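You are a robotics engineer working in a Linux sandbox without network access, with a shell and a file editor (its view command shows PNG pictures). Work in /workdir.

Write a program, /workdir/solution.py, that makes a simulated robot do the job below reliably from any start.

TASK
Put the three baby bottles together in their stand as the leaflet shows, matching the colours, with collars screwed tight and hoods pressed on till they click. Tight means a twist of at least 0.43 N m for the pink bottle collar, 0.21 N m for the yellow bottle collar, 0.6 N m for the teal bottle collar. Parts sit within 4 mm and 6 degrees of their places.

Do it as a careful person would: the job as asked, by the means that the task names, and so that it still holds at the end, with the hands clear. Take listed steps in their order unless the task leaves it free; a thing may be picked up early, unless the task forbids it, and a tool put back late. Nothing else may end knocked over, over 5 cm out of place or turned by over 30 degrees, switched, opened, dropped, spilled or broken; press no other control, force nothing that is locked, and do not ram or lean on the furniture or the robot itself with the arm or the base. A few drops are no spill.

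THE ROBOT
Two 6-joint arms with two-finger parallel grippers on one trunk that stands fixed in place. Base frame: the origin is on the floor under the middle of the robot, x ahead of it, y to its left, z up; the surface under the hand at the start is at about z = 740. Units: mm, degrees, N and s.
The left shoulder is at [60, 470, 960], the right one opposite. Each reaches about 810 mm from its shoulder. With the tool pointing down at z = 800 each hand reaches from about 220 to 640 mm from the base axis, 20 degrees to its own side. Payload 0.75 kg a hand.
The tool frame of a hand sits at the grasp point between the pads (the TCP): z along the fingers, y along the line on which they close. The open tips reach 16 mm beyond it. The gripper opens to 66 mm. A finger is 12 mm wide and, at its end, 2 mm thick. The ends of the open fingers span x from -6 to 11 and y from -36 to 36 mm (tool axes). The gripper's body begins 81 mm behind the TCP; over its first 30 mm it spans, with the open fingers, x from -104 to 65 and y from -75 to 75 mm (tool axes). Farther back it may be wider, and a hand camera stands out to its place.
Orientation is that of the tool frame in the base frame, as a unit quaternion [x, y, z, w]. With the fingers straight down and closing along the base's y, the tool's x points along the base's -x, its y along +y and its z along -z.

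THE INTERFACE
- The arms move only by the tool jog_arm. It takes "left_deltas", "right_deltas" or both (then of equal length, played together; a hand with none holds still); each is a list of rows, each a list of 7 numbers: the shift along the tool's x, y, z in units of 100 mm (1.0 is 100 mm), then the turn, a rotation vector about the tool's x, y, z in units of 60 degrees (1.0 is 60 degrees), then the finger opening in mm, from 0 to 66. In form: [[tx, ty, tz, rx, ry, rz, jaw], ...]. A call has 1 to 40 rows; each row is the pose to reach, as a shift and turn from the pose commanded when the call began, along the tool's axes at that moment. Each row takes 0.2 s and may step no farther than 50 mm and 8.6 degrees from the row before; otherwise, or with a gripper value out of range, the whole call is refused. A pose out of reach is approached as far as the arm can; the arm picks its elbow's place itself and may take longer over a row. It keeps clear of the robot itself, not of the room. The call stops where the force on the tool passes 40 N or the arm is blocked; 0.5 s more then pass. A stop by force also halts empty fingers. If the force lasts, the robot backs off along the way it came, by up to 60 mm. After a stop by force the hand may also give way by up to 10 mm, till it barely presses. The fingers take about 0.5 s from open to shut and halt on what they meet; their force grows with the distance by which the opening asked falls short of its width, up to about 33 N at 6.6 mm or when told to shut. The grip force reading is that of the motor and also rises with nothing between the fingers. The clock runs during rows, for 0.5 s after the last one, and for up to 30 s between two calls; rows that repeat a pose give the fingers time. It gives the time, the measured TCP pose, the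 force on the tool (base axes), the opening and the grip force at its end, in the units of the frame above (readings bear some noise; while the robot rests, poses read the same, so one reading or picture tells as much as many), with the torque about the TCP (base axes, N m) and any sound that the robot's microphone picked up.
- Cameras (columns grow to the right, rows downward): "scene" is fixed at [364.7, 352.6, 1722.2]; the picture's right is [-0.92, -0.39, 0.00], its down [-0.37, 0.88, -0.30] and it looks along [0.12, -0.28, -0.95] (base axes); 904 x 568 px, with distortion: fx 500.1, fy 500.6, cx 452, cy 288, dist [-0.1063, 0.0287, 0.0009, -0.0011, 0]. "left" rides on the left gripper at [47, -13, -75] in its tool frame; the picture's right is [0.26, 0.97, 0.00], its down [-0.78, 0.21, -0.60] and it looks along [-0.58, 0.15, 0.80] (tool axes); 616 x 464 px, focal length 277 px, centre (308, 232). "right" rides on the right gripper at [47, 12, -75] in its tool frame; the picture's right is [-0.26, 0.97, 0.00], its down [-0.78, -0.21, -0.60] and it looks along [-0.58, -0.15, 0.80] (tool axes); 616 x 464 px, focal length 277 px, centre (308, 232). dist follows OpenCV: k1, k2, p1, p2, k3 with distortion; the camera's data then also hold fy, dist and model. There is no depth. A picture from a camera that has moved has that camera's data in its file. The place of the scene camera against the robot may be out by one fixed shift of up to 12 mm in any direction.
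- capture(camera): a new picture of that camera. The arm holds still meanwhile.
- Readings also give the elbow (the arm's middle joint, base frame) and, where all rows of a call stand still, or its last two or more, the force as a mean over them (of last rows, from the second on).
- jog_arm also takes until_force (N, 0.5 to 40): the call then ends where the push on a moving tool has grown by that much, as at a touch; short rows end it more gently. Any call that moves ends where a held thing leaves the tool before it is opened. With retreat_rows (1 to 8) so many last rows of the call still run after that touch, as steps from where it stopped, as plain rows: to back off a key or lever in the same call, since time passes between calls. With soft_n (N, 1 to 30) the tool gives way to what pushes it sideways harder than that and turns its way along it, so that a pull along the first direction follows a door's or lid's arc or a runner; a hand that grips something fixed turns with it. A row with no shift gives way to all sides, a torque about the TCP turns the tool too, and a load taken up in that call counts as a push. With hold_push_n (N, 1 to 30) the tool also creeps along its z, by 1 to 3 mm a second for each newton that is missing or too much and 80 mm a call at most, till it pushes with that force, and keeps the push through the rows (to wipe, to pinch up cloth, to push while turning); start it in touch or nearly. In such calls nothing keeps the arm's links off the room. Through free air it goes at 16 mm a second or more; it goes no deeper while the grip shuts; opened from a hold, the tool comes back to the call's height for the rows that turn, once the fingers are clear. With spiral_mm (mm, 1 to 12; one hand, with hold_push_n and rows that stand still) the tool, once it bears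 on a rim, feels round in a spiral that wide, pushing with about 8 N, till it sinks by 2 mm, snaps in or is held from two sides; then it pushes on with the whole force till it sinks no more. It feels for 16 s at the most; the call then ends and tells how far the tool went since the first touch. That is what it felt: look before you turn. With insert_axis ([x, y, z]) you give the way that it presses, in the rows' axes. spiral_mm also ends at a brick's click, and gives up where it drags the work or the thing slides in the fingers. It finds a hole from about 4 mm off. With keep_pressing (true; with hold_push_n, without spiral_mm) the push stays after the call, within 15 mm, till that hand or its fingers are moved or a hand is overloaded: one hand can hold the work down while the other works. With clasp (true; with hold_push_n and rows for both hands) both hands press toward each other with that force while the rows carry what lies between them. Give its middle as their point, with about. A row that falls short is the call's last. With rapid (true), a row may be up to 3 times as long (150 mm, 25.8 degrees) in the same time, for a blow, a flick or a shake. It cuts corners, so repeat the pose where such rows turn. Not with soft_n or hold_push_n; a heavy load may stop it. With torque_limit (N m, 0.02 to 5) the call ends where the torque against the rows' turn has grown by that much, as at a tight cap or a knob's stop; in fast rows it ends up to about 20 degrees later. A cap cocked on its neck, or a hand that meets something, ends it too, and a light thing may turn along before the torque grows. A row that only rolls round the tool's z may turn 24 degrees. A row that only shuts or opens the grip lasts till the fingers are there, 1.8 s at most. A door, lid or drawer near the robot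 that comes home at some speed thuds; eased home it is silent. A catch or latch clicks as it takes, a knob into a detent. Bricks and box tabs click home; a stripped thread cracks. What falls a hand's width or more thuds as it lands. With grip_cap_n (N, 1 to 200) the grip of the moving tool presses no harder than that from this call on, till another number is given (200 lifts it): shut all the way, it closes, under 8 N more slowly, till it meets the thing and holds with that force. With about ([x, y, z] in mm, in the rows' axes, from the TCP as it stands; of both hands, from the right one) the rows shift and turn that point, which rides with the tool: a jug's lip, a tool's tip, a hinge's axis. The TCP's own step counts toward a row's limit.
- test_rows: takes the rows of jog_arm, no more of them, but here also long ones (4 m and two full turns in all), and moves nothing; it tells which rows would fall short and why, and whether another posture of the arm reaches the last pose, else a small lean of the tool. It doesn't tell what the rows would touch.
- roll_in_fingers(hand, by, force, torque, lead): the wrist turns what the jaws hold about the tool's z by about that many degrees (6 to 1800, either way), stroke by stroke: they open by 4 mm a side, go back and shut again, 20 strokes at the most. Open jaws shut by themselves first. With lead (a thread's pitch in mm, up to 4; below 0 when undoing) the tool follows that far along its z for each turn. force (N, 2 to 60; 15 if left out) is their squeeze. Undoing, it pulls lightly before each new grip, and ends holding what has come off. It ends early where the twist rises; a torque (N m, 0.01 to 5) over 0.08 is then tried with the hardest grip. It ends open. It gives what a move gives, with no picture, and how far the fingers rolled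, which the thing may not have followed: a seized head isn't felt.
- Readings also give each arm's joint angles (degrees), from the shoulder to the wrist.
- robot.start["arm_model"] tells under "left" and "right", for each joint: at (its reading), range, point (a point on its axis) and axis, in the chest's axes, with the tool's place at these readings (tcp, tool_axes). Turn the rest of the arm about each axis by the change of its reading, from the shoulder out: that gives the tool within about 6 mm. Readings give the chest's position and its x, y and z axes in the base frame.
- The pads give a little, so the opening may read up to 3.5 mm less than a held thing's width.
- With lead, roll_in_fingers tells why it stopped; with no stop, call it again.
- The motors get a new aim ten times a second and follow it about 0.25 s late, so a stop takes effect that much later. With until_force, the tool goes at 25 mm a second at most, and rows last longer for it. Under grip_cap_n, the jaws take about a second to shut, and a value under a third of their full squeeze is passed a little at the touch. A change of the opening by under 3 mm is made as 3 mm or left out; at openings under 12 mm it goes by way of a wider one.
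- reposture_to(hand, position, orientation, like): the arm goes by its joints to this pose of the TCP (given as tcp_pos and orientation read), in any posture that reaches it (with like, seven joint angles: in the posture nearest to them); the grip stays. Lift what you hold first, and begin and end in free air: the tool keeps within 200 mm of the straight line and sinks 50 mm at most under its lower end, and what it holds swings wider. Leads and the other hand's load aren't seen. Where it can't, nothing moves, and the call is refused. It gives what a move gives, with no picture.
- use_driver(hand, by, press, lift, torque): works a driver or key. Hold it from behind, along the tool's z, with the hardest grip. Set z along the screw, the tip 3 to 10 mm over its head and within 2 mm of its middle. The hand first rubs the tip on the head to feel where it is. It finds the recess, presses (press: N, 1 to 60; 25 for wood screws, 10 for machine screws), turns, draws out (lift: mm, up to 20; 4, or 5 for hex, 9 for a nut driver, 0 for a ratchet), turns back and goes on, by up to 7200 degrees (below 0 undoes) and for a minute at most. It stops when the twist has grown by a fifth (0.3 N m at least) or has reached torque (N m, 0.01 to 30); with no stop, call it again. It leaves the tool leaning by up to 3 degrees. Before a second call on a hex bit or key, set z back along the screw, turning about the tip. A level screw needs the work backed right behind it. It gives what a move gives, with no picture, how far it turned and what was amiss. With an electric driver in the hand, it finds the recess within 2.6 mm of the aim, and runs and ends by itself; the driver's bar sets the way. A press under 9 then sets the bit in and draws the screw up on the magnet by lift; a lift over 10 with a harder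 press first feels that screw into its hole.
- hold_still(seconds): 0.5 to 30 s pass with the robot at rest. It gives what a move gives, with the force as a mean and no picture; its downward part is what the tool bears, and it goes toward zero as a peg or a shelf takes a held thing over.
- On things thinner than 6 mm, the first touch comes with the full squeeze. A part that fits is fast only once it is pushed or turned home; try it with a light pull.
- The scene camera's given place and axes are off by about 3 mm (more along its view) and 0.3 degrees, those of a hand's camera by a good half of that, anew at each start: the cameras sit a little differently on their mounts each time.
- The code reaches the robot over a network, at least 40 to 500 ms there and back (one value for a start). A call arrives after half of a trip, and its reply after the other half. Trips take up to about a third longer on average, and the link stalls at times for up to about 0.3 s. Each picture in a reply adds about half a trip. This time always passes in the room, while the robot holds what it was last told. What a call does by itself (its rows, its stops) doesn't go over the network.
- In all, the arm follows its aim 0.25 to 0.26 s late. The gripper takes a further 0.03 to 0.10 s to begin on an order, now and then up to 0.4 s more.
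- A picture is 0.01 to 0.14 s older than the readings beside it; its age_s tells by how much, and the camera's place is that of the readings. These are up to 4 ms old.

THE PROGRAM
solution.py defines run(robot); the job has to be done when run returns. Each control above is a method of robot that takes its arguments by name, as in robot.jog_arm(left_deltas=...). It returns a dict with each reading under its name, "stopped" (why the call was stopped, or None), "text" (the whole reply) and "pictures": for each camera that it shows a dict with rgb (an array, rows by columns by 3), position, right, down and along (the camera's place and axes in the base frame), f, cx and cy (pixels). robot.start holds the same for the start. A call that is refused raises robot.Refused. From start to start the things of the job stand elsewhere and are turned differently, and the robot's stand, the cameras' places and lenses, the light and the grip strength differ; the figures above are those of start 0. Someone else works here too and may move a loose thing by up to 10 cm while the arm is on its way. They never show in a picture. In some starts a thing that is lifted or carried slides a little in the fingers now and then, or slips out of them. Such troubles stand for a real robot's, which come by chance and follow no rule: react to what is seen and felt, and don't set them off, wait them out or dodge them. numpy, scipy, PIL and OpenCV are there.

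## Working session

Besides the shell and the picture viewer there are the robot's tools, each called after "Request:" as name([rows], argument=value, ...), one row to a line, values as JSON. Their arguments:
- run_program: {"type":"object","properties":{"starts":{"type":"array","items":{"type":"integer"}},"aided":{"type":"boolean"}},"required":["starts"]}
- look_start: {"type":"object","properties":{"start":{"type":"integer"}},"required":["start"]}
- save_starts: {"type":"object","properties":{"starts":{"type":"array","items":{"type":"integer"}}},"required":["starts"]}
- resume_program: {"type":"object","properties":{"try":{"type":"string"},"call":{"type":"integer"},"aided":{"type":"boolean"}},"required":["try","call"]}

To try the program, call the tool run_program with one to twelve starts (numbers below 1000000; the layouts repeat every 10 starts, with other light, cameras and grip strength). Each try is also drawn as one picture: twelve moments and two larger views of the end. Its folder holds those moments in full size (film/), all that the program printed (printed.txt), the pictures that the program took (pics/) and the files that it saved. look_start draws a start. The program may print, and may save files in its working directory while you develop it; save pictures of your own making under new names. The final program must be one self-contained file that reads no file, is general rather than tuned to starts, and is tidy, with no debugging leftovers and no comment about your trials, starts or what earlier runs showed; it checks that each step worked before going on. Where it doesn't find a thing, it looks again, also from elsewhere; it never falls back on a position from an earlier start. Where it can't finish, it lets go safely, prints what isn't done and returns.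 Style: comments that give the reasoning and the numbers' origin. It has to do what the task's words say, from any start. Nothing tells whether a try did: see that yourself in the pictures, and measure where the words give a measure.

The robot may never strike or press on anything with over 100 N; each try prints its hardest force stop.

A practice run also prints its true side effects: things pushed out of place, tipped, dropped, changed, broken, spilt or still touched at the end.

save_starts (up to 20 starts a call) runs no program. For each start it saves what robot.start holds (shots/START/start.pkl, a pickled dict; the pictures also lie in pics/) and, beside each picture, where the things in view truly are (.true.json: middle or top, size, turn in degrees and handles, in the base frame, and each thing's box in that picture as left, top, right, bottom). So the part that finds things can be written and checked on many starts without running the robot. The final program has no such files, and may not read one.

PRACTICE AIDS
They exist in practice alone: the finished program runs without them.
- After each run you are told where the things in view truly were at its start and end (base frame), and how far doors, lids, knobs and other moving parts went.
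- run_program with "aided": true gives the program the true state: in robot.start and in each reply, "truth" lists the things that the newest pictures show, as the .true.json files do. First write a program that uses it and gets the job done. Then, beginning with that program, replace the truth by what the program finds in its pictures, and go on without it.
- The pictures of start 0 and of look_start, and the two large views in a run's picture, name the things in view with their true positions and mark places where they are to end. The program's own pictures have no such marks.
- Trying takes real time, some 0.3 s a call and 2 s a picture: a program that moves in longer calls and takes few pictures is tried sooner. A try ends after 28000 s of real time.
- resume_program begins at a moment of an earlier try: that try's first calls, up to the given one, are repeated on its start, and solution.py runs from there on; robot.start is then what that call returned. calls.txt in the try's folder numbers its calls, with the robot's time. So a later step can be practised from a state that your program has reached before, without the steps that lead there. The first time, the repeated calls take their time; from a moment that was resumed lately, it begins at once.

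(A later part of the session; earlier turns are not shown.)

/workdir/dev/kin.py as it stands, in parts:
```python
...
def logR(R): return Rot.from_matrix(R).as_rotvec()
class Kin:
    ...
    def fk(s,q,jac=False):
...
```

```bash
cd /workdir; D=$(ls -d runs/* | tail -1); echo $D; cut -c1-220 $D/printed.txt | grep -v "^left_\|^chest"
```

```text
runs/003_start0
r  t 3.6 cmd [ 300. -480. 1000.] err [ 2.   0.7 -2.5] qerr [-0.4  1.  -0.3  0.8 -0.  -0.7] F [7.3 1.3 0.7] T [-0.06 -0.22 -0.02] gap 65.9 
l  t 6.5 cmd [ 300.  520. 1000.] err [ 2.8  0.1 -1.6] qerr [-0.1  1.  -0.5  0.4  0.1 -0.3] F [7.  0.8 0.9] T [ 0.09 -0.14  0.01] gap 65.9 
right hand would fall short: row 3 (row 3: the arm is stretched; short by 284.0 mm and 0.0 degrees; no clear posture reaches the last pose from here) ['stopped', 'text', 'right hand would fall short', 'truth', 'pictures'
r  t 10.6 cmd [400. -60. 900.] err [ 0.  -2.1  3.7] qerr [-0.1 -0.9  0.8 -0.  -0.2  0.3] F [-7.7 -9.6 -1.3] T [ 0.21 -0.12  0.  ] gap 65.9 
r hy0 t 11.4 cmd [401. -60. 900.] err [ 0.  -0.8  4.7] qerr [-0.  -0.6  0.2 -0.   0.1  0.4] F [-7.7 -9.3 -2. ] T [ 0.17 -0.08 -0.07] gap 65.9 
r hy0 t 12.2 cmd [402. -60. 900.] err [-0.7 -0.5  4.8] qerr [ 0.  -0.7  0.2 -0.   0.1  0.4] F [-8.  -9.3 -1.5] T [ 0.19 -0.1   0.  ] gap 65.9 
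r hy0 t 13.0 cmd [403. -60. 900.] err [-1.   0.5  4.7] qerr [ 0.1 -0.5  0.  -0.   0.2  0.5] F [-7.6 -9.6 -1.4] T [ 0.21 -0.08 -0.02] gap 65.9 
r hy0 t 13.8 cmd [404. -60. 900.] err [-1.6  1.   4.6] qerr [ 0.2 -0.5  0.1 -0.   0.1  0.4] F [ -8.5 -10.8  -1.4] T [ 0.21 -0.11 -0.06] gap 65.9 
r hy0 t 14.7 cmd [406. -60. 900.] err [-1.9  1.1  4.3] qerr [ 0.3 -0.5  0.2 -0.   0.1  0.4] F [-8.4 -9.  -1.3] T [ 0.19 -0.07  0.  ] gap 65.9 
r hy0 t 15.5 cmd [408. -60. 900.] err [-2.   0.7  4.4] qerr [ 0.2 -0.6  0.3 -0.  -0.1  0.5] F [-8.5 -9.6 -1.6] T [ 0.24 -0.12  0.02] gap 65.9 
r hy0 t 16.3 cmd [412. -60. 900.] err [-2.1  1.2  4.1] qerr [ 0.2 -0.5  0.2 -0.  -0.   0.5] F [ -8.3 -10.1  -1.4] T [ 0.18 -0.13 -0.03] gap 65.9 
r hy0 t 17.1 cmd [416. -60. 900.] err [-1.8  0.6  4.4] qerr [ 0.2 -0.7  0.3 -0.   0.   0.3] F [ -8.8 -10.7  -2.1] T [ 0.17 -0.11 -0.02] gap 65.9 
r hy0 t 17.9 cmd [412. -60. 900.] err [1.4 0.6 3.3] qerr [-0.1  0.1 -0.7 -0.   0.6  0.1] F [3.4 3.3 2.4] T [-0.13  0.13  0.03] gap 65.9 
r hy0 t 18.8 cmd [408. -60. 900.] err [ 0.7  0.  -3. ] qerr [-0.1  0.8 -0.7 -0.   0.5  0.2] F [5.9 5.8 2.1] T [-0.15  0.16  0.01] gap 65.9 
r hy0 t 19.6 cmd [406. -60. 900.] err [ 0.8 -0.4 -5.4] qerr [-0.   1.  -0.8 -0.   0.6  0.1] F [6.9 7.7 2. ] T [-0.16  0.16 -0.01] gap 65.9 
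r hy0 t 20.4 cmd [404. -60. 900.] err [ 0.4 -1.  -9.1] qerr [-0.1  1.3 -0.7 -0.   0.4  0.1] F [ 8.8  8.7 -0.2] T [-0.17  0.15  0.01] gap 65.9 
r hy0 t 21.3 cmd [402. -60. 900.] err [  0.1  -0.8 -11.4] qerr [-0.1  1.6 -0.8 -0.   0.5  0.2] F [8.  8.8 0.1] T [-0.14  0.16 -0.02] gap 65.9 
r hy0 t 22.2 cmd [400. -60. 900.] err [ -0.8  -1.  -14.7] qerr [-0.   1.9 -0.6 -0.   0.6  0.2] F [ 9.5 10.8 -0.8] T [-0.11  0.14  0.  ] gap 65.9 
r hy0 t 23.0 cmd [398. -60. 900.] err [ -0.7  -0.8 -14.7] qerr [ 0.   2.  -0.8 -0.   0.6  0.1] F [10.2 10.5  0.2] T [-0.13  0.2  -0.02] gap 65.9 
r hy0 t 23.8 cmd [396. -60. 900.] err [ -0.3  -0.5 -14.8] qerr [ 0.   2.1 -0.9 -0.   0.6  0.2] F [ 9.3 11.2  0.2] T [-0.13  0.15 -0.02] gap 65.9 
r hy0 t 24.6 cmd [392. -60. 900.] err [  0.1  -0.9 -14.8] qerr [-0.   2.  -0.8 -0.   0.5  0. ] F [ 8.8 10.  -0.3] T [-0.14  0.16  0.  ] gap 65.9 
r hy0 t 25.5 cmd [388. -60. 900.] err [  0.3  -1.3 -13.6] qerr [-0.1  1.9 -0.7 -0.   0.6  0.1] F [ 9.1 10.3 -0.6] T [-0.18  0.17  0.02] gap 65.9 
r hy0 t 26.3 cmd [400. -60. 900.] err [-2.6 -0.4 -3.5] qerr [ 0.2  0.1  0.5 -0.  -0.   0.3] F [-4.8 -6.3 -1.7] T [ 0.2  -0.1   0.02] gap 65.9 
r hy1 t 27.1 cmd [400. -59. 900.] err [-1.5 -0.6 -0.6] qerr [ 0.1 -0.1  0.2 -0.   0.1  0.2] F [-7.1 -8.1 -2.6] T [ 0.2  -0.1   0.02] gap 65.9 
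r hy1 t 27.9 cmd [400. -58. 900.] err [-0.8 -0.6  1.2] qerr [ 0.  -0.2  0.2 -0.   0.1  0.2] F [-7.1 -8.5 -2.1] T [ 0.18 -0.11  0.01] gap 65.9 
r hy1 t 28.8 cmd [400. -57. 900.] err [-0.6 -1.4  2. ] qerr [-0.  -0.4  0.4 -0.  -0.   0.1] F [-7.4 -8.6 -1.4] T [ 0.21 -0.12  0.03] gap 65.9 
r hy1 t 29.6 cmd [400. -56. 900.] err [-0.4 -0.4  5. ] qerr [-0.  -0.6  0.1 -0.   0.1  0.1] F [-8.  -8.6 -1.1] T [ 0.16 -0.1  -0.02] gap 65.9 
r hy1 t 30.4 cmd [400. -54. 900.] err [-0.2 -0.8  4.6] qerr [-0.  -0.6  0.2 -0.   0.   0.1] F [-7.7 -9.9 -1.7] T [ 0.19 -0.1  -0.01] gap 65.9 
r hy1 t 31.2 cmd [400. -52. 900.] err [ 0.  -1.   4.5] qerr [-0.1 -0.6  0.4 -0.   0.   0.1] F [ -8.5 -10.9  -1.8] T [ 0.2  -0.11  0.04] gap 65.9 
r hy1 t 32.0 cmd [400. -48. 900.] err [ 0.4 -0.8  4.3] qerr [-0.  -0.5  0.2 -0.   0.   0.1] F [ -8.8 -10.8  -2.3] T [ 0.22 -0.14 -0.01] gap 65.9 
r hy1 t 32.9 cmd [400. -44. 900.] err [-0.1 -0.7  4.7] qerr [-0.  -0.5  0.1 -0.   0.2  0.1] F [ -7.9 -11.1  -1.5] T [ 0.21 -0.09  0.02] gap 65.9 
r hy1 t 33.7 cmd [400. -48. 900.] err [-1.1  1.9  1.2] qerr [ 0.3  0.4 -0.9 -0.   0.7  0.4] F [4.  6.3 2.8] T [-0.18  0.15  0.  ] gap 65.9 
r hy1 t 34.5 cmd [400. -52. 900.] err [-1.9  2.5 -5.1] qerr [ 0.3  1.1 -1.  -0.   0.7  0.5] F [6.  8.6 1.8] T [-0.13  0.17 -0.01] gap 65.9 
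r hy1 t 35.4 cmd [400. -54. 900.] err [-1.6  1.6 -8.6] qerr [ 0.3  1.5 -1.1 -0.   0.7  0.4] F [7.7 9.5 0.9] T [-0.14  0.17 -0.03] gap 65.9 
r hy1 t 36.2 cmd [400. -56. 900.] err [ -2.    0.8 -13.4] qerr [ 0.3  1.9 -0.9 -0.   0.5  0.3] F [ 9.2 11.1 -0.9] T [-0.15  0.16 -0.01] gap 65.9 
r hy1 t 37.3 cmd [400. -58. 900.] err [ -3.    0.8 -15. ] qerr [ 0.3  2.  -0.5 -0.   0.5  0.5] F [ 8.4 10.3 -1.1] T [-0.11  0.1  -0.01] gap 65.9 
r hy1 t 38.1 cmd [400. -60. 900.] err [ -3.    0.9 -14. ] qerr [ 0.4  1.9 -0.7 -0.   0.6  0.4] F [ 8.6 12.4  0.4] T [-0.14  0.15 -0.05] gap 65.9 
r hy1 t 39.0 cmd [400. -62. 900.] err [ -2.6   0.9 -14.3] qerr [ 0.3  2.  -0.8 -0.   0.7  0.5] F [ 8.9 10.8  0. ] T [-0.18  0.14 -0.06] gap 65.9 
r hy1 t 39.8 cmd [400. -64. 900.] err [ -2.4   0.7 -14.5] qerr [ 0.2  2.1 -0.8 -0.   0.5  0.4] F [ 9.5 11.   0.1] T [-0.15  0.13 -0.04] gap 65.9 
r hy1 t 40.6 cmd [400. -68. 900.] err [ -2.4   1.3 -14.6] qerr [ 0.3  2.  -0.8 -0.   0.5  0.5] F [ 8.1 11.2  0.2] T [-0.11  0.13  0.  ] gap 65.9 
r hy1 t 41.4 cmd [400. -72. 900.] err [ -2.8   1.  -14.6] qerr [ 0.3  1.9 -0.6 -0.   0.5  0.5] F [ 8.7 10.1 -0.2] T [-0.15  0.15 -0.02] gap 65.9 
r hy1 t 42.3 cmd [400. -60. 900.] err [-0.6 -1.7  0. ] qerr [-0.  -0.2  0.5 -0.  -0.   0.1] F [-5.5 -8.4 -1.8] T [ 0.14 -0.11  0.01] gap 65.9 
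r hy2 t 43.1 cmd [400. -60. 901.] err [-0.7 -0.8  0.7] qerr [ 0.1 -0.1  0.2 -0.   0.1  0.2] F [-6.4 -8.3 -2. ] T [ 0.2  -0.15  0.01] gap 65.9 
r hy2 t 43.9 cmd [400. -60. 902.] err [-0.5 -0.3  1.2] qerr [ 0.1 -0.1  0.  -0.   0.1  0.2] F [-7.7 -8.8 -1.5] T [ 0.18 -0.1  -0.01] gap 65.9 
r hy2 t 44.7 cmd [400. -60. 903.] err [-0.5 -0.3  0.3] qerr [ 0.1 -0.   0.1 -0.   0.1  0.2] F [-5.9 -8.2 -2.2] T [ 0.19 -0.12 -0.05] gap 65.9 
r hy2 t 45.5 cmd [400. -60. 904.] err [-0.6 -0.3 -0.7] qerr [ 0.1 -0.   0.2 -0.  -0.1  0.2] F [-3.  -4.3 -0.7] T [ 0.16 -0.12  0.  ] gap 65.9 
r hy2 t 46.3 cmd [400. -60. 906.] err [-0.9 -0.8 -1.5] qerr [ 0.1  0.1  0.2 -0.  -0.   0.2] F [-5.2 -8.  -2.7] T [ 0.17 -0.13  0.02] gap 65.9 
r hy2 t 47.2 cmd [400. -60. 908.] err [-0.5 -0.6 -1.4] qerr [ 0.1  0.2  0.  -0.   0.1  0.2] F [-5.6 -8.1 -3.2] T [ 0.21 -0.08 -0.01] gap 65.9 
r hy2 t 48.0 cmd [400. -60. 912.] err [-1.  -0.9 -3.2] qerr [ 0.1  0.3  0.1 -0.   0.1  0.2] F [-5.5 -7.4 -2.7] T [ 0.16 -0.11  0.01] gap 65.9 
r hy2 t 48.8 cmd [400. -60. 916.] err [-0.6 -0.9 -4.4] qerr [ 0.1  0.4  0.1 -0.   0.2  0.2] F [-4.6 -6.2 -2.6] T [ 0.2  -0.14 -0.01] gap 65.9 
r hy2 t 49.6 cmd [400. -60. 912.] err [-0.2 -0.5 -0.3] qerr [ 0.1  0.3 -0.5 -0.   0.6  0.2] F [0.1 0.1 0.5] T [-0.14  0.18 -0.03] gap 65.9 
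r hy2 t 50.4 cmd [400. -60. 908.] err [0.  0.4 1.9] qerr [ 0.1  0.2 -0.6 -0.   0.6  0.2] F [4.8 5.5 2.3] T [-0.14  0.12  0.  ] gap 65.9 
r hy2 t 51.3 cmd [400. -60. 906.] err [0.3 0.7 3.6] qerr [ 0.1  0.1 -0.7 -0.   0.7  0.2] F [0.6 1.7 1.5] T [-0.13  0.18  0.  ] gap 65.9 
r hy2 t 52.1 cmd [400. -60. 904.] err [0.7 0.9 4.5] qerr [ 0.1 -0.  -0.8 -0.   0.6  0.2] F [3.6 4.3 2. ] T [-0.13  0.14  0.04] gap 65.9 
r hy2 t 52.9 cmd [400. -60. 902.] err [0.3 1.  4.7] qerr [ 0.1 -0.1 -0.7 -0.   0.6  0.2] F [1.5 1.7 2.2] T [-0.14  0.15  0.02] gap 65.9 
r hy2 t 53.7 cmd [400. -60. 900.] err [0.  0.9 4.7] qerr [ 0.1 -0.2 -0.5 -0.   0.6  0.2] F [3.1 3.5 2.8] T [-0.1   0.15  0.  ] gap 65.9 
r hy2 t 54.5 cmd [400. -60. 898.] err [0.1 0.8 5.3] qerr [ 0.1 -0.3 -0.5 -0.   0.5  0.2] F [2.4 4.  3.2] T [-0.14  0.14  0.02] gap 65.9 
r hy2 t 55.4 cmd [400. -60. 896.] err [0.  0.7 6.1] qerr [ 0.1 -0.4 -0.5 -0.   0.5  0.2] F [3.1 3.5 2.1] T [-0.16  0.12 -0.01] gap 65.9 
r hy2 t 56.2 cmd [400. -60. 892.] err [0.  0.9 7.5] qerr [ 0.1 -0.6 -0.3 -0.   0.4  0.2] F [1.8 3.7 2.9] T [-0.15  0.17  0.  ] gap 65.9 
r hy2 t 57.0 cmd [400. -60. 888.] err [0.  1.1 9.4] qerr [ 0.1 -0.8 -0.3 -0.   0.5  0.2] F [1.9 1.6 2.8] T [-0.14  0.13  0.02] gap 65.9 
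r hy2 t 57.8 cmd [400. -60. 900.] err [-1.2 -0.7 -0.1] qerr [ 0.1 -0.2  0.4 -0.  -0.   0.2] F [-6.6 -7.7 -2.1] T [ 0.14 -0.1  -0.05] gap 65.9 
clock: 60.4
right_tcp_pos: [398.9, -60.5, 901.0]
right_orientation: [-0.34, 0.94, -0.001, 0.001]
right_wrist_force: [-6.0, -7.1, -2.0]
right_mean force: [-5.94, -7.24, -1.89]
right_wrist_torque: [0.2, -0.11, 0.02]
right_finger_gap: 65.9
right_grip_force: 0.1
right_joint angles: [50.4, 39.5, 0.0, 60.7, 0.0, 79.9, 10.5]
right_elbow: [211.0, -288.0, 1154.1]
clock: 61.3
right_tcp_pos: [398.7, -60.7, 895.9]
right_orientation: [-0.34, 0.94, -0.002, -0.004]
right_wrist_force: [-2.5, -3.2, 0.9]
right_wrist_torque: [0.1, -0.06, -0.02]
right_finger_gap: 65.9
right_grip_force: 0.1
right_joint angles: [50.4, 40.0, 0.0, 60.8, 0.0, 79.8, 10.5]
right_elbow: [212.0, -285.9, 1152.0]
r after t 62.3 cmd [400. -60. 900.] err [-1.4 -0.7 -4.5] qerr [ 0.1  0.3  0.3 -0.  -0.   0.2] F [-2.4 -3.5  0.7] T [ 0.15 -0.09  0.  ] gap 65.9 
r  t 64.3 cmd [ 445. -169.  900.] err [ -3.6  -1.4 -21.9] qerr [ 0.2  2.6 -0.1 -0.1  0.1 -0.2] F [ 9.   6.6 -1.2] T [-0.09  0.06  0.05] gap 65.9 
r  t 66.5 cmd [ 445. -169.  900.] err [ -3.4  -1.6 -21.9] qerr [ 0.1  2.6 -0.1  0.1  0.1  0.1] F [ 8.9  7.5 -1.1] T [-0.04  0.08 -0.01] gap 65.9 
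r  t 68.7 cmd [ 445. -169.  900.] err [ -3.2  -1.9 -21.9] qerr [ 0.1  2.6 -0.1  0.   0.1  0.3] F [ 7.9  6.6 -1.6] T [-0.04  0.03  0.02] gap 65.9 
r  t 71.3 cmd [ 445. -169.  900.] err [ -2.9  -2.1 -21.9] qerr [ 0.1  2.6 -0.1  0.   0.2  0.1] F [ 8.8  7.2 -1.2] T [-0.14  0.16 -0.02] gap 65.9 
r  t 77.5 cmd [ 445. -169.  900.] err [ -2.7  -2.4 -21.9] qerr [ 0.1  2.6 -0.1 -0.2  0.2 -0.4] F [ 5.7  5.2 -1.9] T [ 0.04 -0.13 -0.01] gap 65.9 
r  t 81.1 cmd [ 445. -169.  830.] err [-0.5 -1.1 -1.9] qerr [-0.   0.2 -0.  -0.2  0.2  0.2] F [1.8 0.7 3.8] T [-0.15  0.19 -0.06] gap 65.9 
r  t 82.7 cmd [ 525. -199.  830.] err [-4.   0.2 -7.1] qerr [ 0.3  0.6  0.2 -0.1  0.2  0.1] F [-9.8 -5.8  0.8] T [ 0.12 -0.15 -0.01] gap 65.9 
r  t 84.3 cmd [ 560. -199.  830.] err [ -7.   -2.7 -28.2] qerr [ 0.2  3.  -0.3 -0.1  0.5  0.3] F [10.6  6.  -3.5] T [-0.15  0.16 -0.02] gap 65.9 
r  t 85.7 cmd [ 605. -228.  820.] err [ -3.2   0.3 -10.6] qerr [ 0.2  1.2 -0.3 -0.4  0.6  0.3] F [4.3 2.4 2.2] T [-0.15  0.17  0.01] gap 65.9 
r  t 88.1 cmd [ 420. -244.  850.] err [ -1.8  -2.7 -16.9] qerr [-0.2  2.5 -0.3 -0.  -0.  -0.2] F [ 5.5  2.5 -3.1] T [ 0.08 -0.18  0.02] gap 65.9 
r  t 89.7 cmd [ 420. -244.  850.] err [-2.7 -1.5 -4.4] qerr [ 0.1  0.3  0.6 -0.  -0.2  0.1] F [-7.6 -5.1  0.5] T [ 0.1  -0.21 -0.02] gap 65.9 
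r  t 91.9 cmd [ 400. -200. 1000.] err [ -1.2  -1.  -21.6] qerr [ 0.   2.4  0.8 -0.  -0.1 -0. ] F [-0.1  0.4 -4.1] T [ 0.17 -0.12  0.05] gap 65.9 
r  t 93.8 cmd [ 400. -100.  950.] err [ 0.  -1.9 -0.9] qerr [-0.2 -0.   0.1  0.1  0.3  0.3] F [1.  0.4 2.8] T [-0.13  0.13  0.02] gap 65.9 
UNREACHABLE right  [450.   0. 900.]
r  t 96.2 cmd [470.  40. 850.] err [ -2.3  -5.8 -10.8] qerr [-0.2  0.4  0.8  0.2  0.4 -0.2] F [-7.3 -9.4  1.5] T [-0.04 -0.01  0.04] gap 65.9 
r  t 98.7 cmd [400. -60. 800.] err [ -3.   -3.3 -16.4] qerr [ 0.3  1.7 -0.3  1.4  0.6 -1.2] F [ 2.7  4.4 -2.8] T [-0.11  0.16 -0.05] gap 65.9 
r  t 100.7 cmd [ 380. -140.  775.] err [3.5 6.8 4.1] qerr [-0.9 -0.9 -0.4 -2.4  1.4 -0.1] F [4.1 3.7 7.8] T [-0.15  0.61 -0.02] gap 65.9 
r  t 101.7 cmd [ 370. -240.  775.] err [ 12.7 105.7   4.7] qerr [  9.5  -1.3 -17.2  10.7  14.9 -10.3] F [3.5 4.6 6.3] T [-0.1   0.71 -0.19] gap 65.9 
r  t 104.1 cmd [ 370. -240.  900.] err [  8.   97.2 -20.6] qerr [  9.8  15.4 -18.   -0.4  -8.2   6.1] F [-1.3  0.3 -5.1] T [ 0.18 -0.1   0.12] gap 65.9 
UNREACHABLE right  [ 300. -480. 1000.]
l  t 106.9 cmd [450. 330. 950.] err [-2.2  1.7  2.9] qerr [-0.4 -0.8  0.5  0.5  0.  -0.3] F [-7.4  3.2 -1.3] T [-0.01 -0.18  0.04] gap 65.9 
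l  t 108.7 cmd [458. 309. 850.] err [ 2.1 -0.7  7.3] qerr [-0.2 -0.7 -0.4  0.5  0.4 -0.6] F [2.5 0.1 4.1] T [ 0.07  0.13 -0.03] gap 65.9 
l  t 111.0 cmd [450. 330. 950.] err [ -2.2  -0.9 -12.5] qerr [ 0.1  1.6  0.2  0.3 -0.1 -0.3] F [ 0.1  0.2 -4.7] T [-0.01 -0.18 -0.01] gap 65.9 
l  t 114.5 cmd [450. 330. 950.] err [ -2.    0.1 -11.2] qerr [-0.1  1.5  0.1  0.3  0.3 -0. ] F [ 4.1 -2.  -2.8] T [0.03 0.   0.03] gap 65.9 
l  t 117.1 cmd [450. 330. 950.] err [ -2.1   0.1 -10.8] qerr [-0.1  1.5  0.1  0.4  0.3 -0. ] F [ 3.9 -1.8 -1.4] T [0.09 0.11 0.02] gap 65.9 
l  t 121.2 cmd [550. 330. 930.] err [-3.4  0.9  0.8] qerr [-0.1 -0.5  0.7  0.5 -0.  -0.2] F [-7.7  2.8 -0.2] T [0.03 0.16 0.  ] gap 65.9 
l  t 123.0 cmd [468. 392. 900.] err [ 0.3 -2.5 -8.9] qerr [ 0.1  1.6 -0.5  0.6 -0.1 -0.4] F [ 7.4 -2.2 -2.5] T [-0.09 -0.14 -0.02] gap 65.9 
l  t 125.4 cmd [430. 200. 900.] err [-1.1  1.2  2.7] qerr [-0.2 -0.4  0.2  0.3  0.3 -0.2] F [-8.1  4.8 -1.1] T [-0.13 -0.08  0.02] gap 65.9 
l  t 127.0 cmd [460. 150. 850.] err [-1.2  1.1  2.7] qerr [ 0.  -0.3  0.1 -0.   0.4  0.1] F [-6.4  5.   1.4] T [0.03 0.1  0.  ] gap 65.9 
l  t 128.8 cmd [478.  73. 830.] err [1.6 0.  6.4] qerr [-0.1 -0.5 -0.2 -0.1  0.5  0.2] F [ 0.8 -0.2  2.2] T [0.09 0.14 0.04] gap 65.9 
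l  t 131.1 cmd [420. 200. 850.] err [-0.2  0.1 -7.6] qerr [ 0.   1.2 -0.5  0.7  0.2 -0.7] F [ 5.1 -5.1 -4. ] T [ 0.04 -0.04  0.1 ] gap 65.9 
UNREACHABLE left  [420. 260. 790.]
l  t 133.1 cmd [440. 310. 800.] err [ 3.4 -3.9  7.1] qerr [ 0.3 -0.9 -0.6  0.7 -0.7 -0.6] F [ 1.2 -1.   4.2] T [-0.05  0.18  0.01] gap 65.9 
l  t 135.5 cmd [440. 300. 950.] err [ -3.4   2.2 -10.5] qerr [-0.2  1.   0.5  0.3  0.1 -0. ] F [-0.8 -0.5 -4.9] T [-0.05 -0.15 -0.05] gap 65.9 
l  t 137.6 cmd [420. 392. 900.] err [ 2.2 -6.9  0.2] qerr [  1.2   0.6  -2.2  64.4  -0.8 -63.1] F [ 7.2 -2.6 -1.5] T [0.11 0.   0.13] gap 65.9 
UNREACHABLE left  [425. 400. 840.]
l  t 138.6 cmd [420. 392. 950.] err [  2.2  -6.9 -49.7] qerr [  1.7   4.8  13.3 -73.2 -28.6  74.4] F [ 7.2 -1.4 -1.5] T [0.09 0.   0.14] gap 65.9 
l  t 142.0 cmd [600. 150. 930.] err [-3.2 -2.5  7.6] qerr [  1.5   1.1   6.1 -47.   13.7  45.2] F [-6.7  3.4  2.3] T [-0.02  0.18 -0.04] gap 65.9 
l  t 143.6 cmd [640. 100. 900.] err [ 2.8 -5.  21.3] qerr [  1.2  -0.    4.6 -70.7   9.5  67.7] F [-8.8  4.6  2.9] T [ 0.   -0.15  0.08] gap 65.9 
l  t 146.1 cmd [ 500.  200. 1000.] err [-12.7  -4.9 -31.5] qerr [  3.9  -5.7  18.5 -12.5 -22.7  12. ] F [ 7.5 -5.4 -0.6] T [-0.07 -0.17 -0.04] gap 65.9 
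```

```bash
cd /workdir; cat > /tmp/t.py <<'EOF'
import sys,pickle,re; sys.path.insert(0,'dev')
from kin import *
import matplotlib
EOF
python3 /tmp/t.py 2>&1 | tail -1
cat > /tmp/t.py <<'EOF'
import sys,pickle,re; sys.path.insert(0,'dev')
from kin import *
np.set_printoptions(suppress=True,linewidth=200,precision=2)
st=pickle.load(open('shots/0/start.pkl','rb'))
LOG,MOV=pickle.load(open('runs/003_start0/log.pkl','rb'))
K={n:Kin(st,n) for n in ('left','right')}
for i,m in enumerate(MOV):
    k=K[m['arm']]; p,R,J,_=k.fk(m['q'],True); tau=J.T@np.r_[m['F']/1000,m['T']]
    # precise joint error from pose readings
    e=np.linalg.solve(J,np.r_[m['p']-m['cp'],logR(m['R']@m['cR'].T)])
    if i<22 or 41<i<60 or 79<i<92: print(m['arm'][0],m['tag'],'dq',np.degrees(m['q']-m['q0']).round(1),'e',np.degrees(e),'tau',tau)
EOF
python3 /tmp/t.py
```

```text
ModuleNotFoundError: No module named 'matplotlib'
r  dq [-56.7 -46.7  59.1   0.8 -12.5 -56.8] e [-0.44  0.92 -0.27  0.78 -0.03 -0.73] tau [ 0.36 -0.12 -2.34  0.29 -1.66  0.02]
l  dq [-47.3 -27.8  30.5   0.4  -2.7 -47.5] e [-0.17  0.98 -0.52  0.36  0.08 -0.25] tau [ 0.14 -0.11 -2.27  0.08 -1.55  0.01]
r  dq [ 53.   59.1 -61.5  -0.8   1.4  13.7] e [-0.14 -0.76  0.65 -0.02 -0.14  0.24] tau [-0.12  1.14  3.25 -0.    2.22  0.  ]
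r hy0 dq [ 0.   0.4 -0.9  0.   0.5  0. ] e [-0.05 -0.56  0.1  -0.02  0.21  0.33] tau [-0.09  1.55  3.43  0.05  2.23  0.07]
r hy0 dq [ 0.   0.1 -0.2  0.   0.1 -0.1] e [ 0.03 -0.62  0.18 -0.02  0.18  0.41] tau [0.1  1.26 3.29 0.08 2.24 0.  ]
r hy0 dq [ 0.   0.3 -0.5  0.   0.2  0. ] e [ 0.12 -0.47 -0.06 -0.02  0.27  0.5 ] tau [-0.18  1.21  3.24  0.02  2.23  0.02]
r hy0 dq [ 0.   0.2 -0.2  0.   0.1 -0.1] e [ 0.21 -0.47 -0.04 -0.02  0.26  0.44] tau [-0.26  1.28  3.59 -0.02  2.51  0.06]
r hy0 dq [-0.1  0.3 -0.5  0.   0.2 -0.2] e [ 0.24 -0.49  0.05 -0.02  0.18  0.47] tau [0.36 1.19 3.23 0.2  2.27 0.  ]
r hy0 dq [-0.2  0.2 -0.5  0.   0.1 -0.1] e [ 0.24 -0.67  0.37 -0.08 -0.05  0.37] tau [ 0.19  1.31  3.36  0.12  2.3  -0.02]
r hy0 dq [-0.3  0.8 -1.3  0.   0.6 -0.3] e [ 0.26 -0.5   0.12 -0.02  0.13  0.49] tau [-0.15  1.27  3.37 -0.02  2.39  0.03]
r hy0 dq [-0.4  0.5 -1.1  0.   0.6 -0.5] e [ 0.19 -0.58  0.21 -0.01  0.11  0.31] tau [-0.2   1.7   3.75 -0.03  2.57  0.02]
r hy0 dq [0.1 0.1 0.2 0.  0.  0.1] e [-0.07  0.   -0.64 -0.01  0.38  0.06] tau [-0.2  -1.38 -1.67 -0.07 -0.76 -0.03]
r hy0 dq [ 0.3  0.   1.2  0.  -0.6  0.4] e [-0.07  0.7  -0.69  0.03  0.5   0.16] tau [-0.39 -1.43 -2.44 -0.12 -1.42 -0.01]
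r hy0 dq [ 0.2 -0.1  0.5  0.  -0.2  0.1] e [-0.07  1.02 -0.8  -0.05  0.61  0.17] tau [-0.17 -1.52 -2.94 -0.04 -1.83  0.01]
r hy0 dq [ 0.1  0.   0.7  0.  -0.4  0.2] e [-0.09  1.23 -0.47 -0.04  0.32  0.15] tau [-0.59 -0.51 -2.84 -0.22 -2.23 -0.01]
r hy0 dq [ 0.2  0.   0.5  0.  -0.2  0.2] e [-0.04  1.7  -0.86 -0.06  0.66  0.2 ] tau [-0.28 -0.69 -2.86 -0.06 -2.16  0.02]
r hy0 dq [ 0.2  0.   0.7  0.  -0.2  0.2] e [-0.01  2.   -0.76  0.03  0.6   0.21] tau [-0.22 -0.47 -3.33 -0.04 -2.7  -0.  ]
r hy0 dq [ 0.2 -0.2  0.4  0.  -0.2  0.1] e [ 0.03  2.1  -0.94 -0.07  0.74  0.17] tau [-0.65 -0.97 -3.63 -0.16 -2.68  0.02]
r hy0 dq [ 0.2 -0.2  0.4  0.  -0.2  0.2] e [ 0.01  2.23 -1.13 -0.06  0.81  0.15] tau [-0.07 -1.   -3.67  0.02 -2.71  0.02]
r hy0 dq [ 0.3 -0.7  1.2  0.  -0.6  0.2] e [-0.06  2.07 -0.84 -0.02  0.51  0.06] tau [-0.29 -0.63 -3.22 -0.07 -2.45 -0.  ]
r hy0 dq [ 0.2 -0.7  1.1  0.  -0.4  0.4] e [-0.11  1.95 -0.84 -0.01  0.64  0.12] tau [-0.31 -0.45 -3.23 -0.11 -2.5  -0.02]
r hy0 dq [-0.7  0.  -2.   0.   0.8 -0.8] e [ 0.17  0.12  0.47  0.04 -0.08  0.29] tau [-0.14  1.19  2.3  -0.01  1.36 -0.02]
r hy2 dq [ 0.   0.  -0.3  0.   0.2  0. ] e [ 0.04 -0.05 -0.14 -0.04  0.35  0.27] tau [0.16 1.26 3.17 0.1  2.13 0.01]
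r hy2 dq [0.  0.  0.  0.  0.1 0. ] e [ 0.04 -0.01 -0.03 -0.04  0.2   0.27] tau [-0.41  1.52  2.95 -0.1   1.79  0.05]
r hy2 dq [0. 0. 0. 0. 0. 0.] e [ 0.04  0.01  0.11 -0.04  0.03  0.28] tau [-0.23  0.47  1.32 -0.08  0.84  0.  ]
r hy2 dq [ 0.   0.  -0.3  0.   0.4  0. ] e [ 0.07 -0.05  0.37 -0.14 -0.11  0.32] tau [-0.56  1.75  2.94 -0.21  1.68 -0.02]
r hy2 dq [ 0.   0.  -0.4  0.   0.4  0. ] e [ 0.03  0.13  0.03 -0.08  0.15  0.27] tau [-0.46  2.02  3.16 -0.09  1.74  0.01]
r hy2 dq [ 0.   0.  -0.4  0.   0.7  0. ] e [0.01 0.24 0.2  0.04 0.08 0.12] tau [-0.24  1.72  2.86 -0.08  1.64 -0.01]
r hy2 dq [ 0.   0.  -0.6  0.   0.7  0. ] e [ 0.05  0.44  0.07 -0.16  0.12  0.3 ] tau [-0.23  1.51  2.39 -0.06  1.29  0.01]
r hy2 dq [ 0.   0.   0.   0.  -0.2  0. ] e [-0.01  0.24 -0.38 -0.02  0.55  0.22] tau [-0.04 -0.05  0.04  0.05  0.2   0.03]
r hy2 dq [ 0.   0.   0.4  0.  -0.7  0. ] e [ 0.04  0.14 -0.62 -0.04  0.64  0.28] tau [-0.1  -1.41 -2.28 -0.04 -1.27  0.  ]
r hy2 dq [ 0.   0.   0.1  0.  -0.2  0. ] e [ 0.04 -0.04 -0.62 -0.06  0.56  0.28] tau [ 0.33 -0.67 -0.64  0.18 -0.12 -0.  ]
r hy2 dq [ 0.   0.   0.2  0.  -0.4  0. ] e [ 0.01 -0.11 -0.67 -0.02  0.52  0.24] tau [ 0.02 -1.17 -1.78  0.01 -0.93 -0.04]
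r hy2 dq [ 0.   0.   0.3  0.  -0.3  0. ] e [ 0.05 -0.17 -0.6  -0.02  0.52  0.28] tau [-0.02 -1.09 -1.01  0.01 -0.25 -0.02]
r hy2 dq [ 0.   0.   0.4  0.  -0.4  0. ] e [ 0.07 -0.24 -0.47 -0.02  0.46  0.3 ] tau [-0.08 -1.58 -1.82  0.02 -0.76  0.  ]
r hy2 dq [ 0.   0.   0.3  0.  -0.4  0. ] e [ 0.05 -0.28 -0.53 -0.02  0.55  0.29] tau [ 0.39 -1.77 -1.91  0.15 -0.73 -0.02]
r hy2 dq [ 0.   0.   0.2  0.  -0.3  0. ] e [ 0.08 -0.43 -0.4  -0.08  0.48  0.32] tau [-0.09 -1.19 -1.6  -0.04 -0.74  0.01]
r hy2 dq [ 0.  -0.1  0.6  0.  -0.7  0. ] e [ 0.11 -0.55 -0.47 -0.14  0.56  0.37] tau [ 0.52 -1.56 -1.65  0.23 -0.58  0.  ]
r hy2 dq [ 0.   0.   0.4  0.  -0.5  0. ] e [ 0.1  -0.87 -0.26 -0.06  0.36  0.34] tau [-0.22 -1.45 -1.27 -0.08 -0.3  -0.02]
r hy2 dq [ 0.   0.1 -0.6  0.   1.3  0. ] e [ 0.09 -0.26  0.49 -0.1  -0.17  0.34] tau [0.04 1.55 3.02 0.06 1.85 0.05]
l  dq [  2.4  10.5   3.9   0.  -14.9   2. ] e [-0.21 -0.79 -0.3   0.5   0.3  -0.62] tau [-0.41 -1.86 -1.73 -0.2  -0.32 -0.03]
l  dq [-2.  -8.1 -4.2 -0.2 14.8 38. ] e [ 0.05  1.57  0.25  0.37 -0.04 -0.26] tau [-0.08  1.77  1.12 -0.1  -0.21 -0.01]
l  dq [ -0.1  -0.1  -0.1   0.    0.3 -89.7] e [-0.09  1.44  0.17  0.37  0.14 -0.  ] tau [ 0.17  1.07 -0.55  0.08 -0.91  0.03]
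l  dq [  0.   0.   0.   0.   0. -50.] e [-0.11  1.45  0.08  0.41  0.31 -0.08] tau [ 0.13  0.62 -0.74  0.03 -0.73  0.02]
l  dq [ -4.5   4.8  -3.2   2.3 -23.2  94.3] e [-0.14 -0.64  0.82  0.47 -0.09 -0.27] tau [-0.29  0.51  2.62 -0.11  1.71  0.01]
l  dq [-4.3 -1.1  7.5 -2.  14.4  6.4] e [ 0.11  1.53 -0.48  0.5   0.06 -0.44] tau [ 0.32  0.35 -2.06  0.19 -1.7  -0.02]
l  dq [ 25.    5.4 -11.1  -0.3   4.7   5.5] e [-0.11 -0.43  0.15  0.16  0.35 -0.07] tau [0.38 0.9  3.05 0.22 1.73 0.02]
l  dq [  2.8  14.  -13.9  -0.3   0.1   2.8] e [-0.03 -0.28 -0.04  0.04  0.68  0.05] tau [0.05 0.26 2.21 0.06 1.72 0.  ]
l  dq [  5.2   1.7   2.7  -2.1 -24.9  -3.4] e [-0.09 -0.52 -0.28 -0.08  0.47  0.13] tau [-0.27 -1.2  -0.81 -0.02 -0.12  0.04]
l  dq [ -0.5 -23.1  48.5 -78.6 -29.2  93.3] e [ 0.03  1.21 -0.45  1.    0.11 -1.16] tau [ 0.36  0.94 -1.58 -0.11 -0.43  0.05]
l  dq [-13.8   3.4  11.9 -64.7   9.   63.3] e [ 0.17 -0.88 -0.56  0.61 -0.66 -0.55] tau [ 0.18 -1.84 -1.58 -0.1   0.52  0.07]
l  dq [  -1.3  -20.1  -17.2  129.7   11.  -132.6] e [-0.17  0.93  0.54  0.51  0.14 -0.24] tau [ 0.37  1.87  1.72  0.18  0.29 -0.03]
```

```bash
cd /workdir; python3 - <<'EOF'
import pickle,numpy as np,sys
from PIL import Image,ImageDraw
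LOG,MOV=pickle.load(open('runs/003_start0/log.pkl','rb'))
ims=[(i,l) for i,l in enumerate(LOG) if l['cam']!='scene']
W=Image.new('RGB',(308*6,232*6))
for j,(i,l) in enumerate(ims):
    im=Image.fromarray(l['pic']['rgb']).rotate(180).resize((308,232),Image.LANCZOS); ImageDraw.Draw(im).text((3,3),str(i),fill=(255,0,255)); W.paste(im,((j%6)*308,(j//6)*232))
W.save('/tmp/a.png')
EOF
```

```text
(no output)
```

View /tmp/a.png

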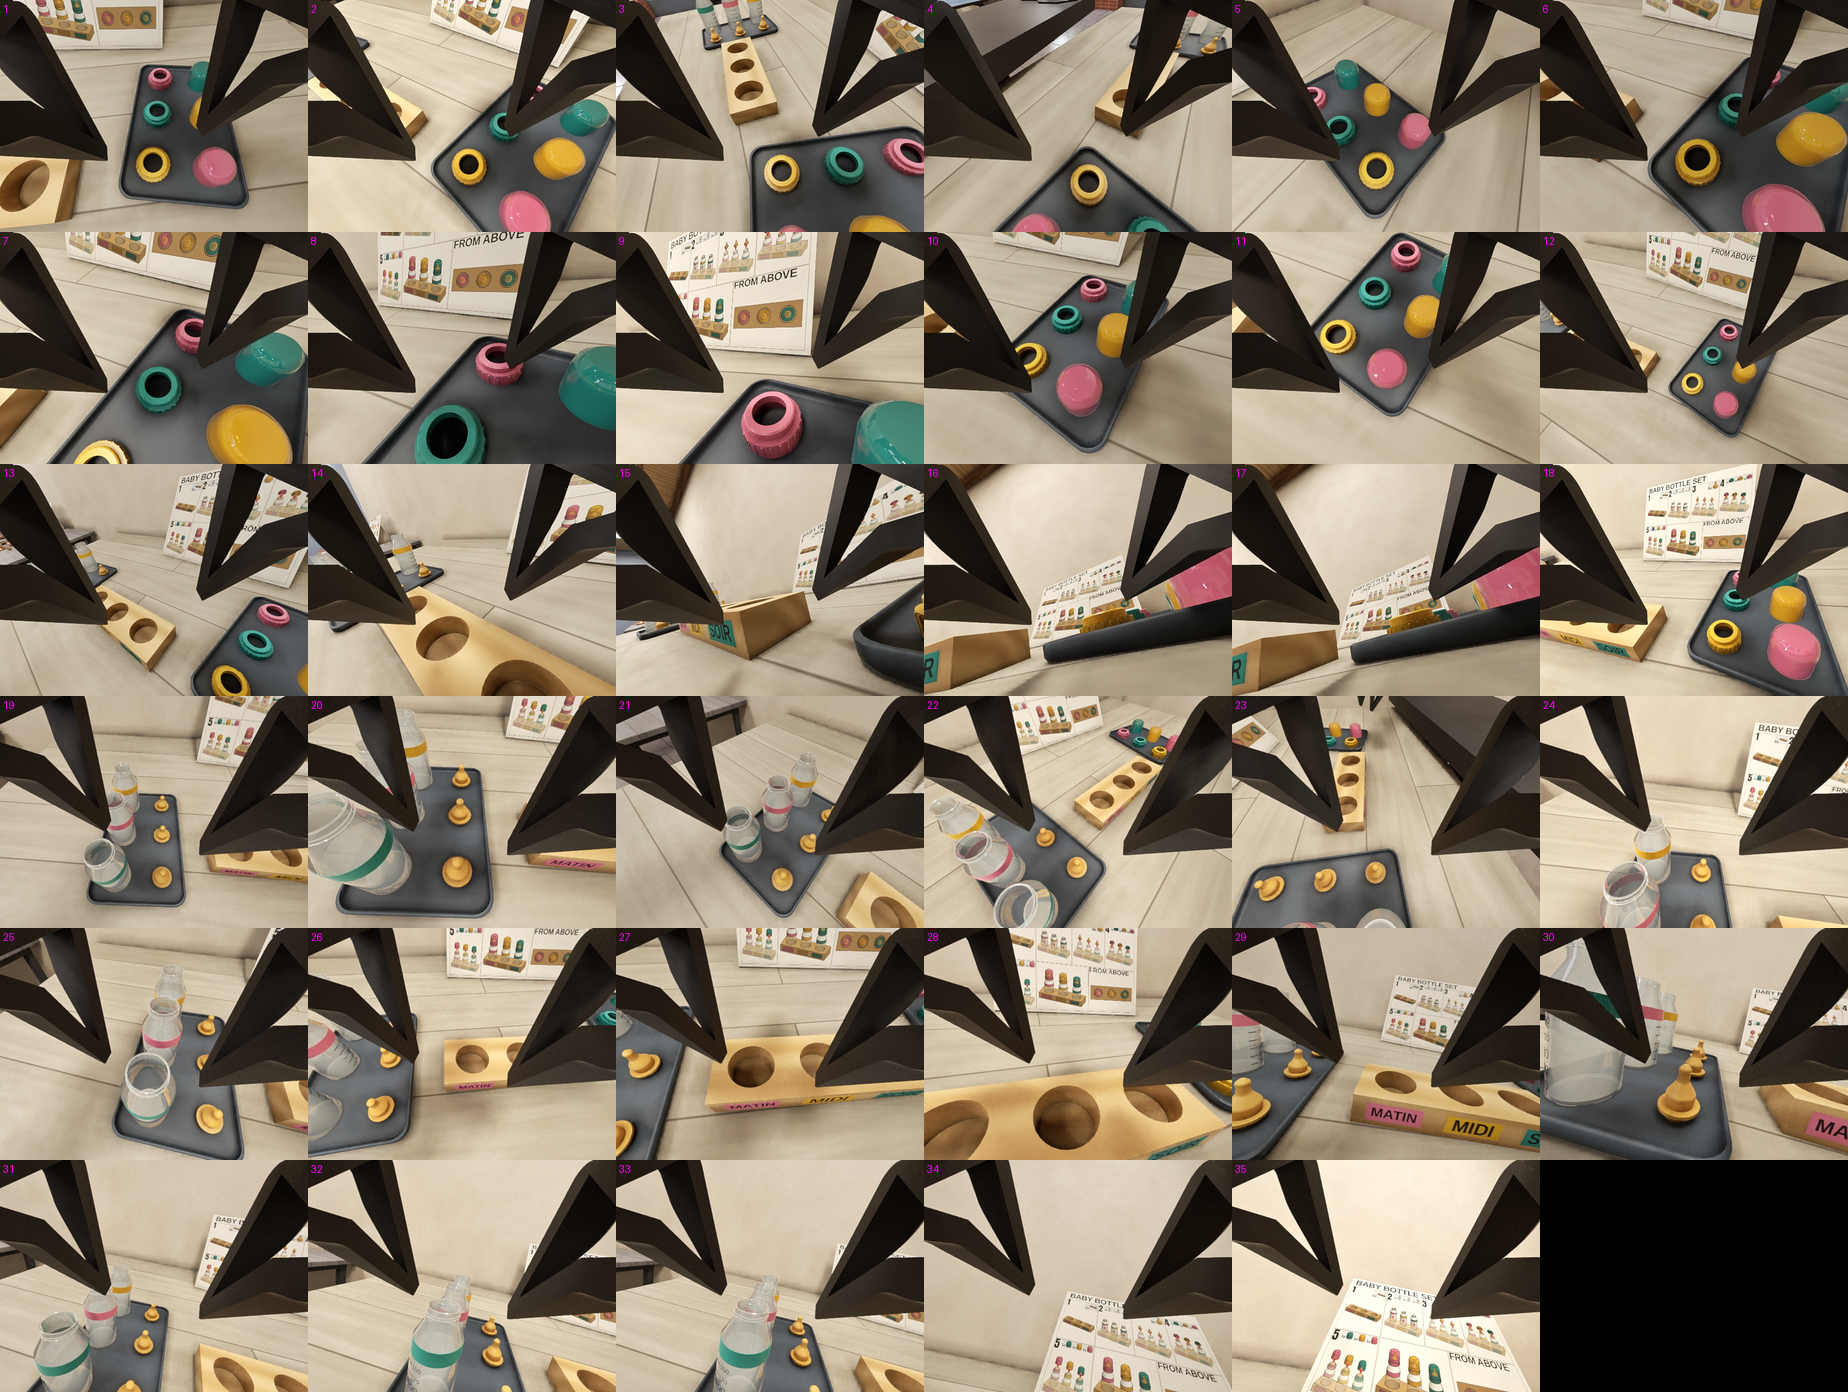

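```bash
cd /workdir; python3 - <<'EOF'
import pickle,numpy as np,sys
from PIL import Image,ImageDraw
LOG,MOV=pickle.load(open('runs/003_start0/log.pkl','rb'))
def crop(i,x,y,w,h,s): return Image.fromarray(LOG[i]['pic']['rgb']).rotate(180).crop((x,y,x+w,y+h)).resize((w*s,h*s),Image.BICUBIC)
W=Image.new('RGB',(1800,1200))
W.paste(crop(30,205,250,150,150,4),(0,0)); W.paste(crop(9,235,310,150,150,4),(600,0)); W.paste(crop(32,205,264,150,200,4),(1200,0))
W.paste(crop(18,430,300,150,150,4),(0,600)); W.paste(crop(25,215,250,150,150,4),(600,600)); W.paste(crop(20,0,190,200,133,3),(1200,800))
W.save('/tmp/a.png')
EOF
```

```text
(no output)
```

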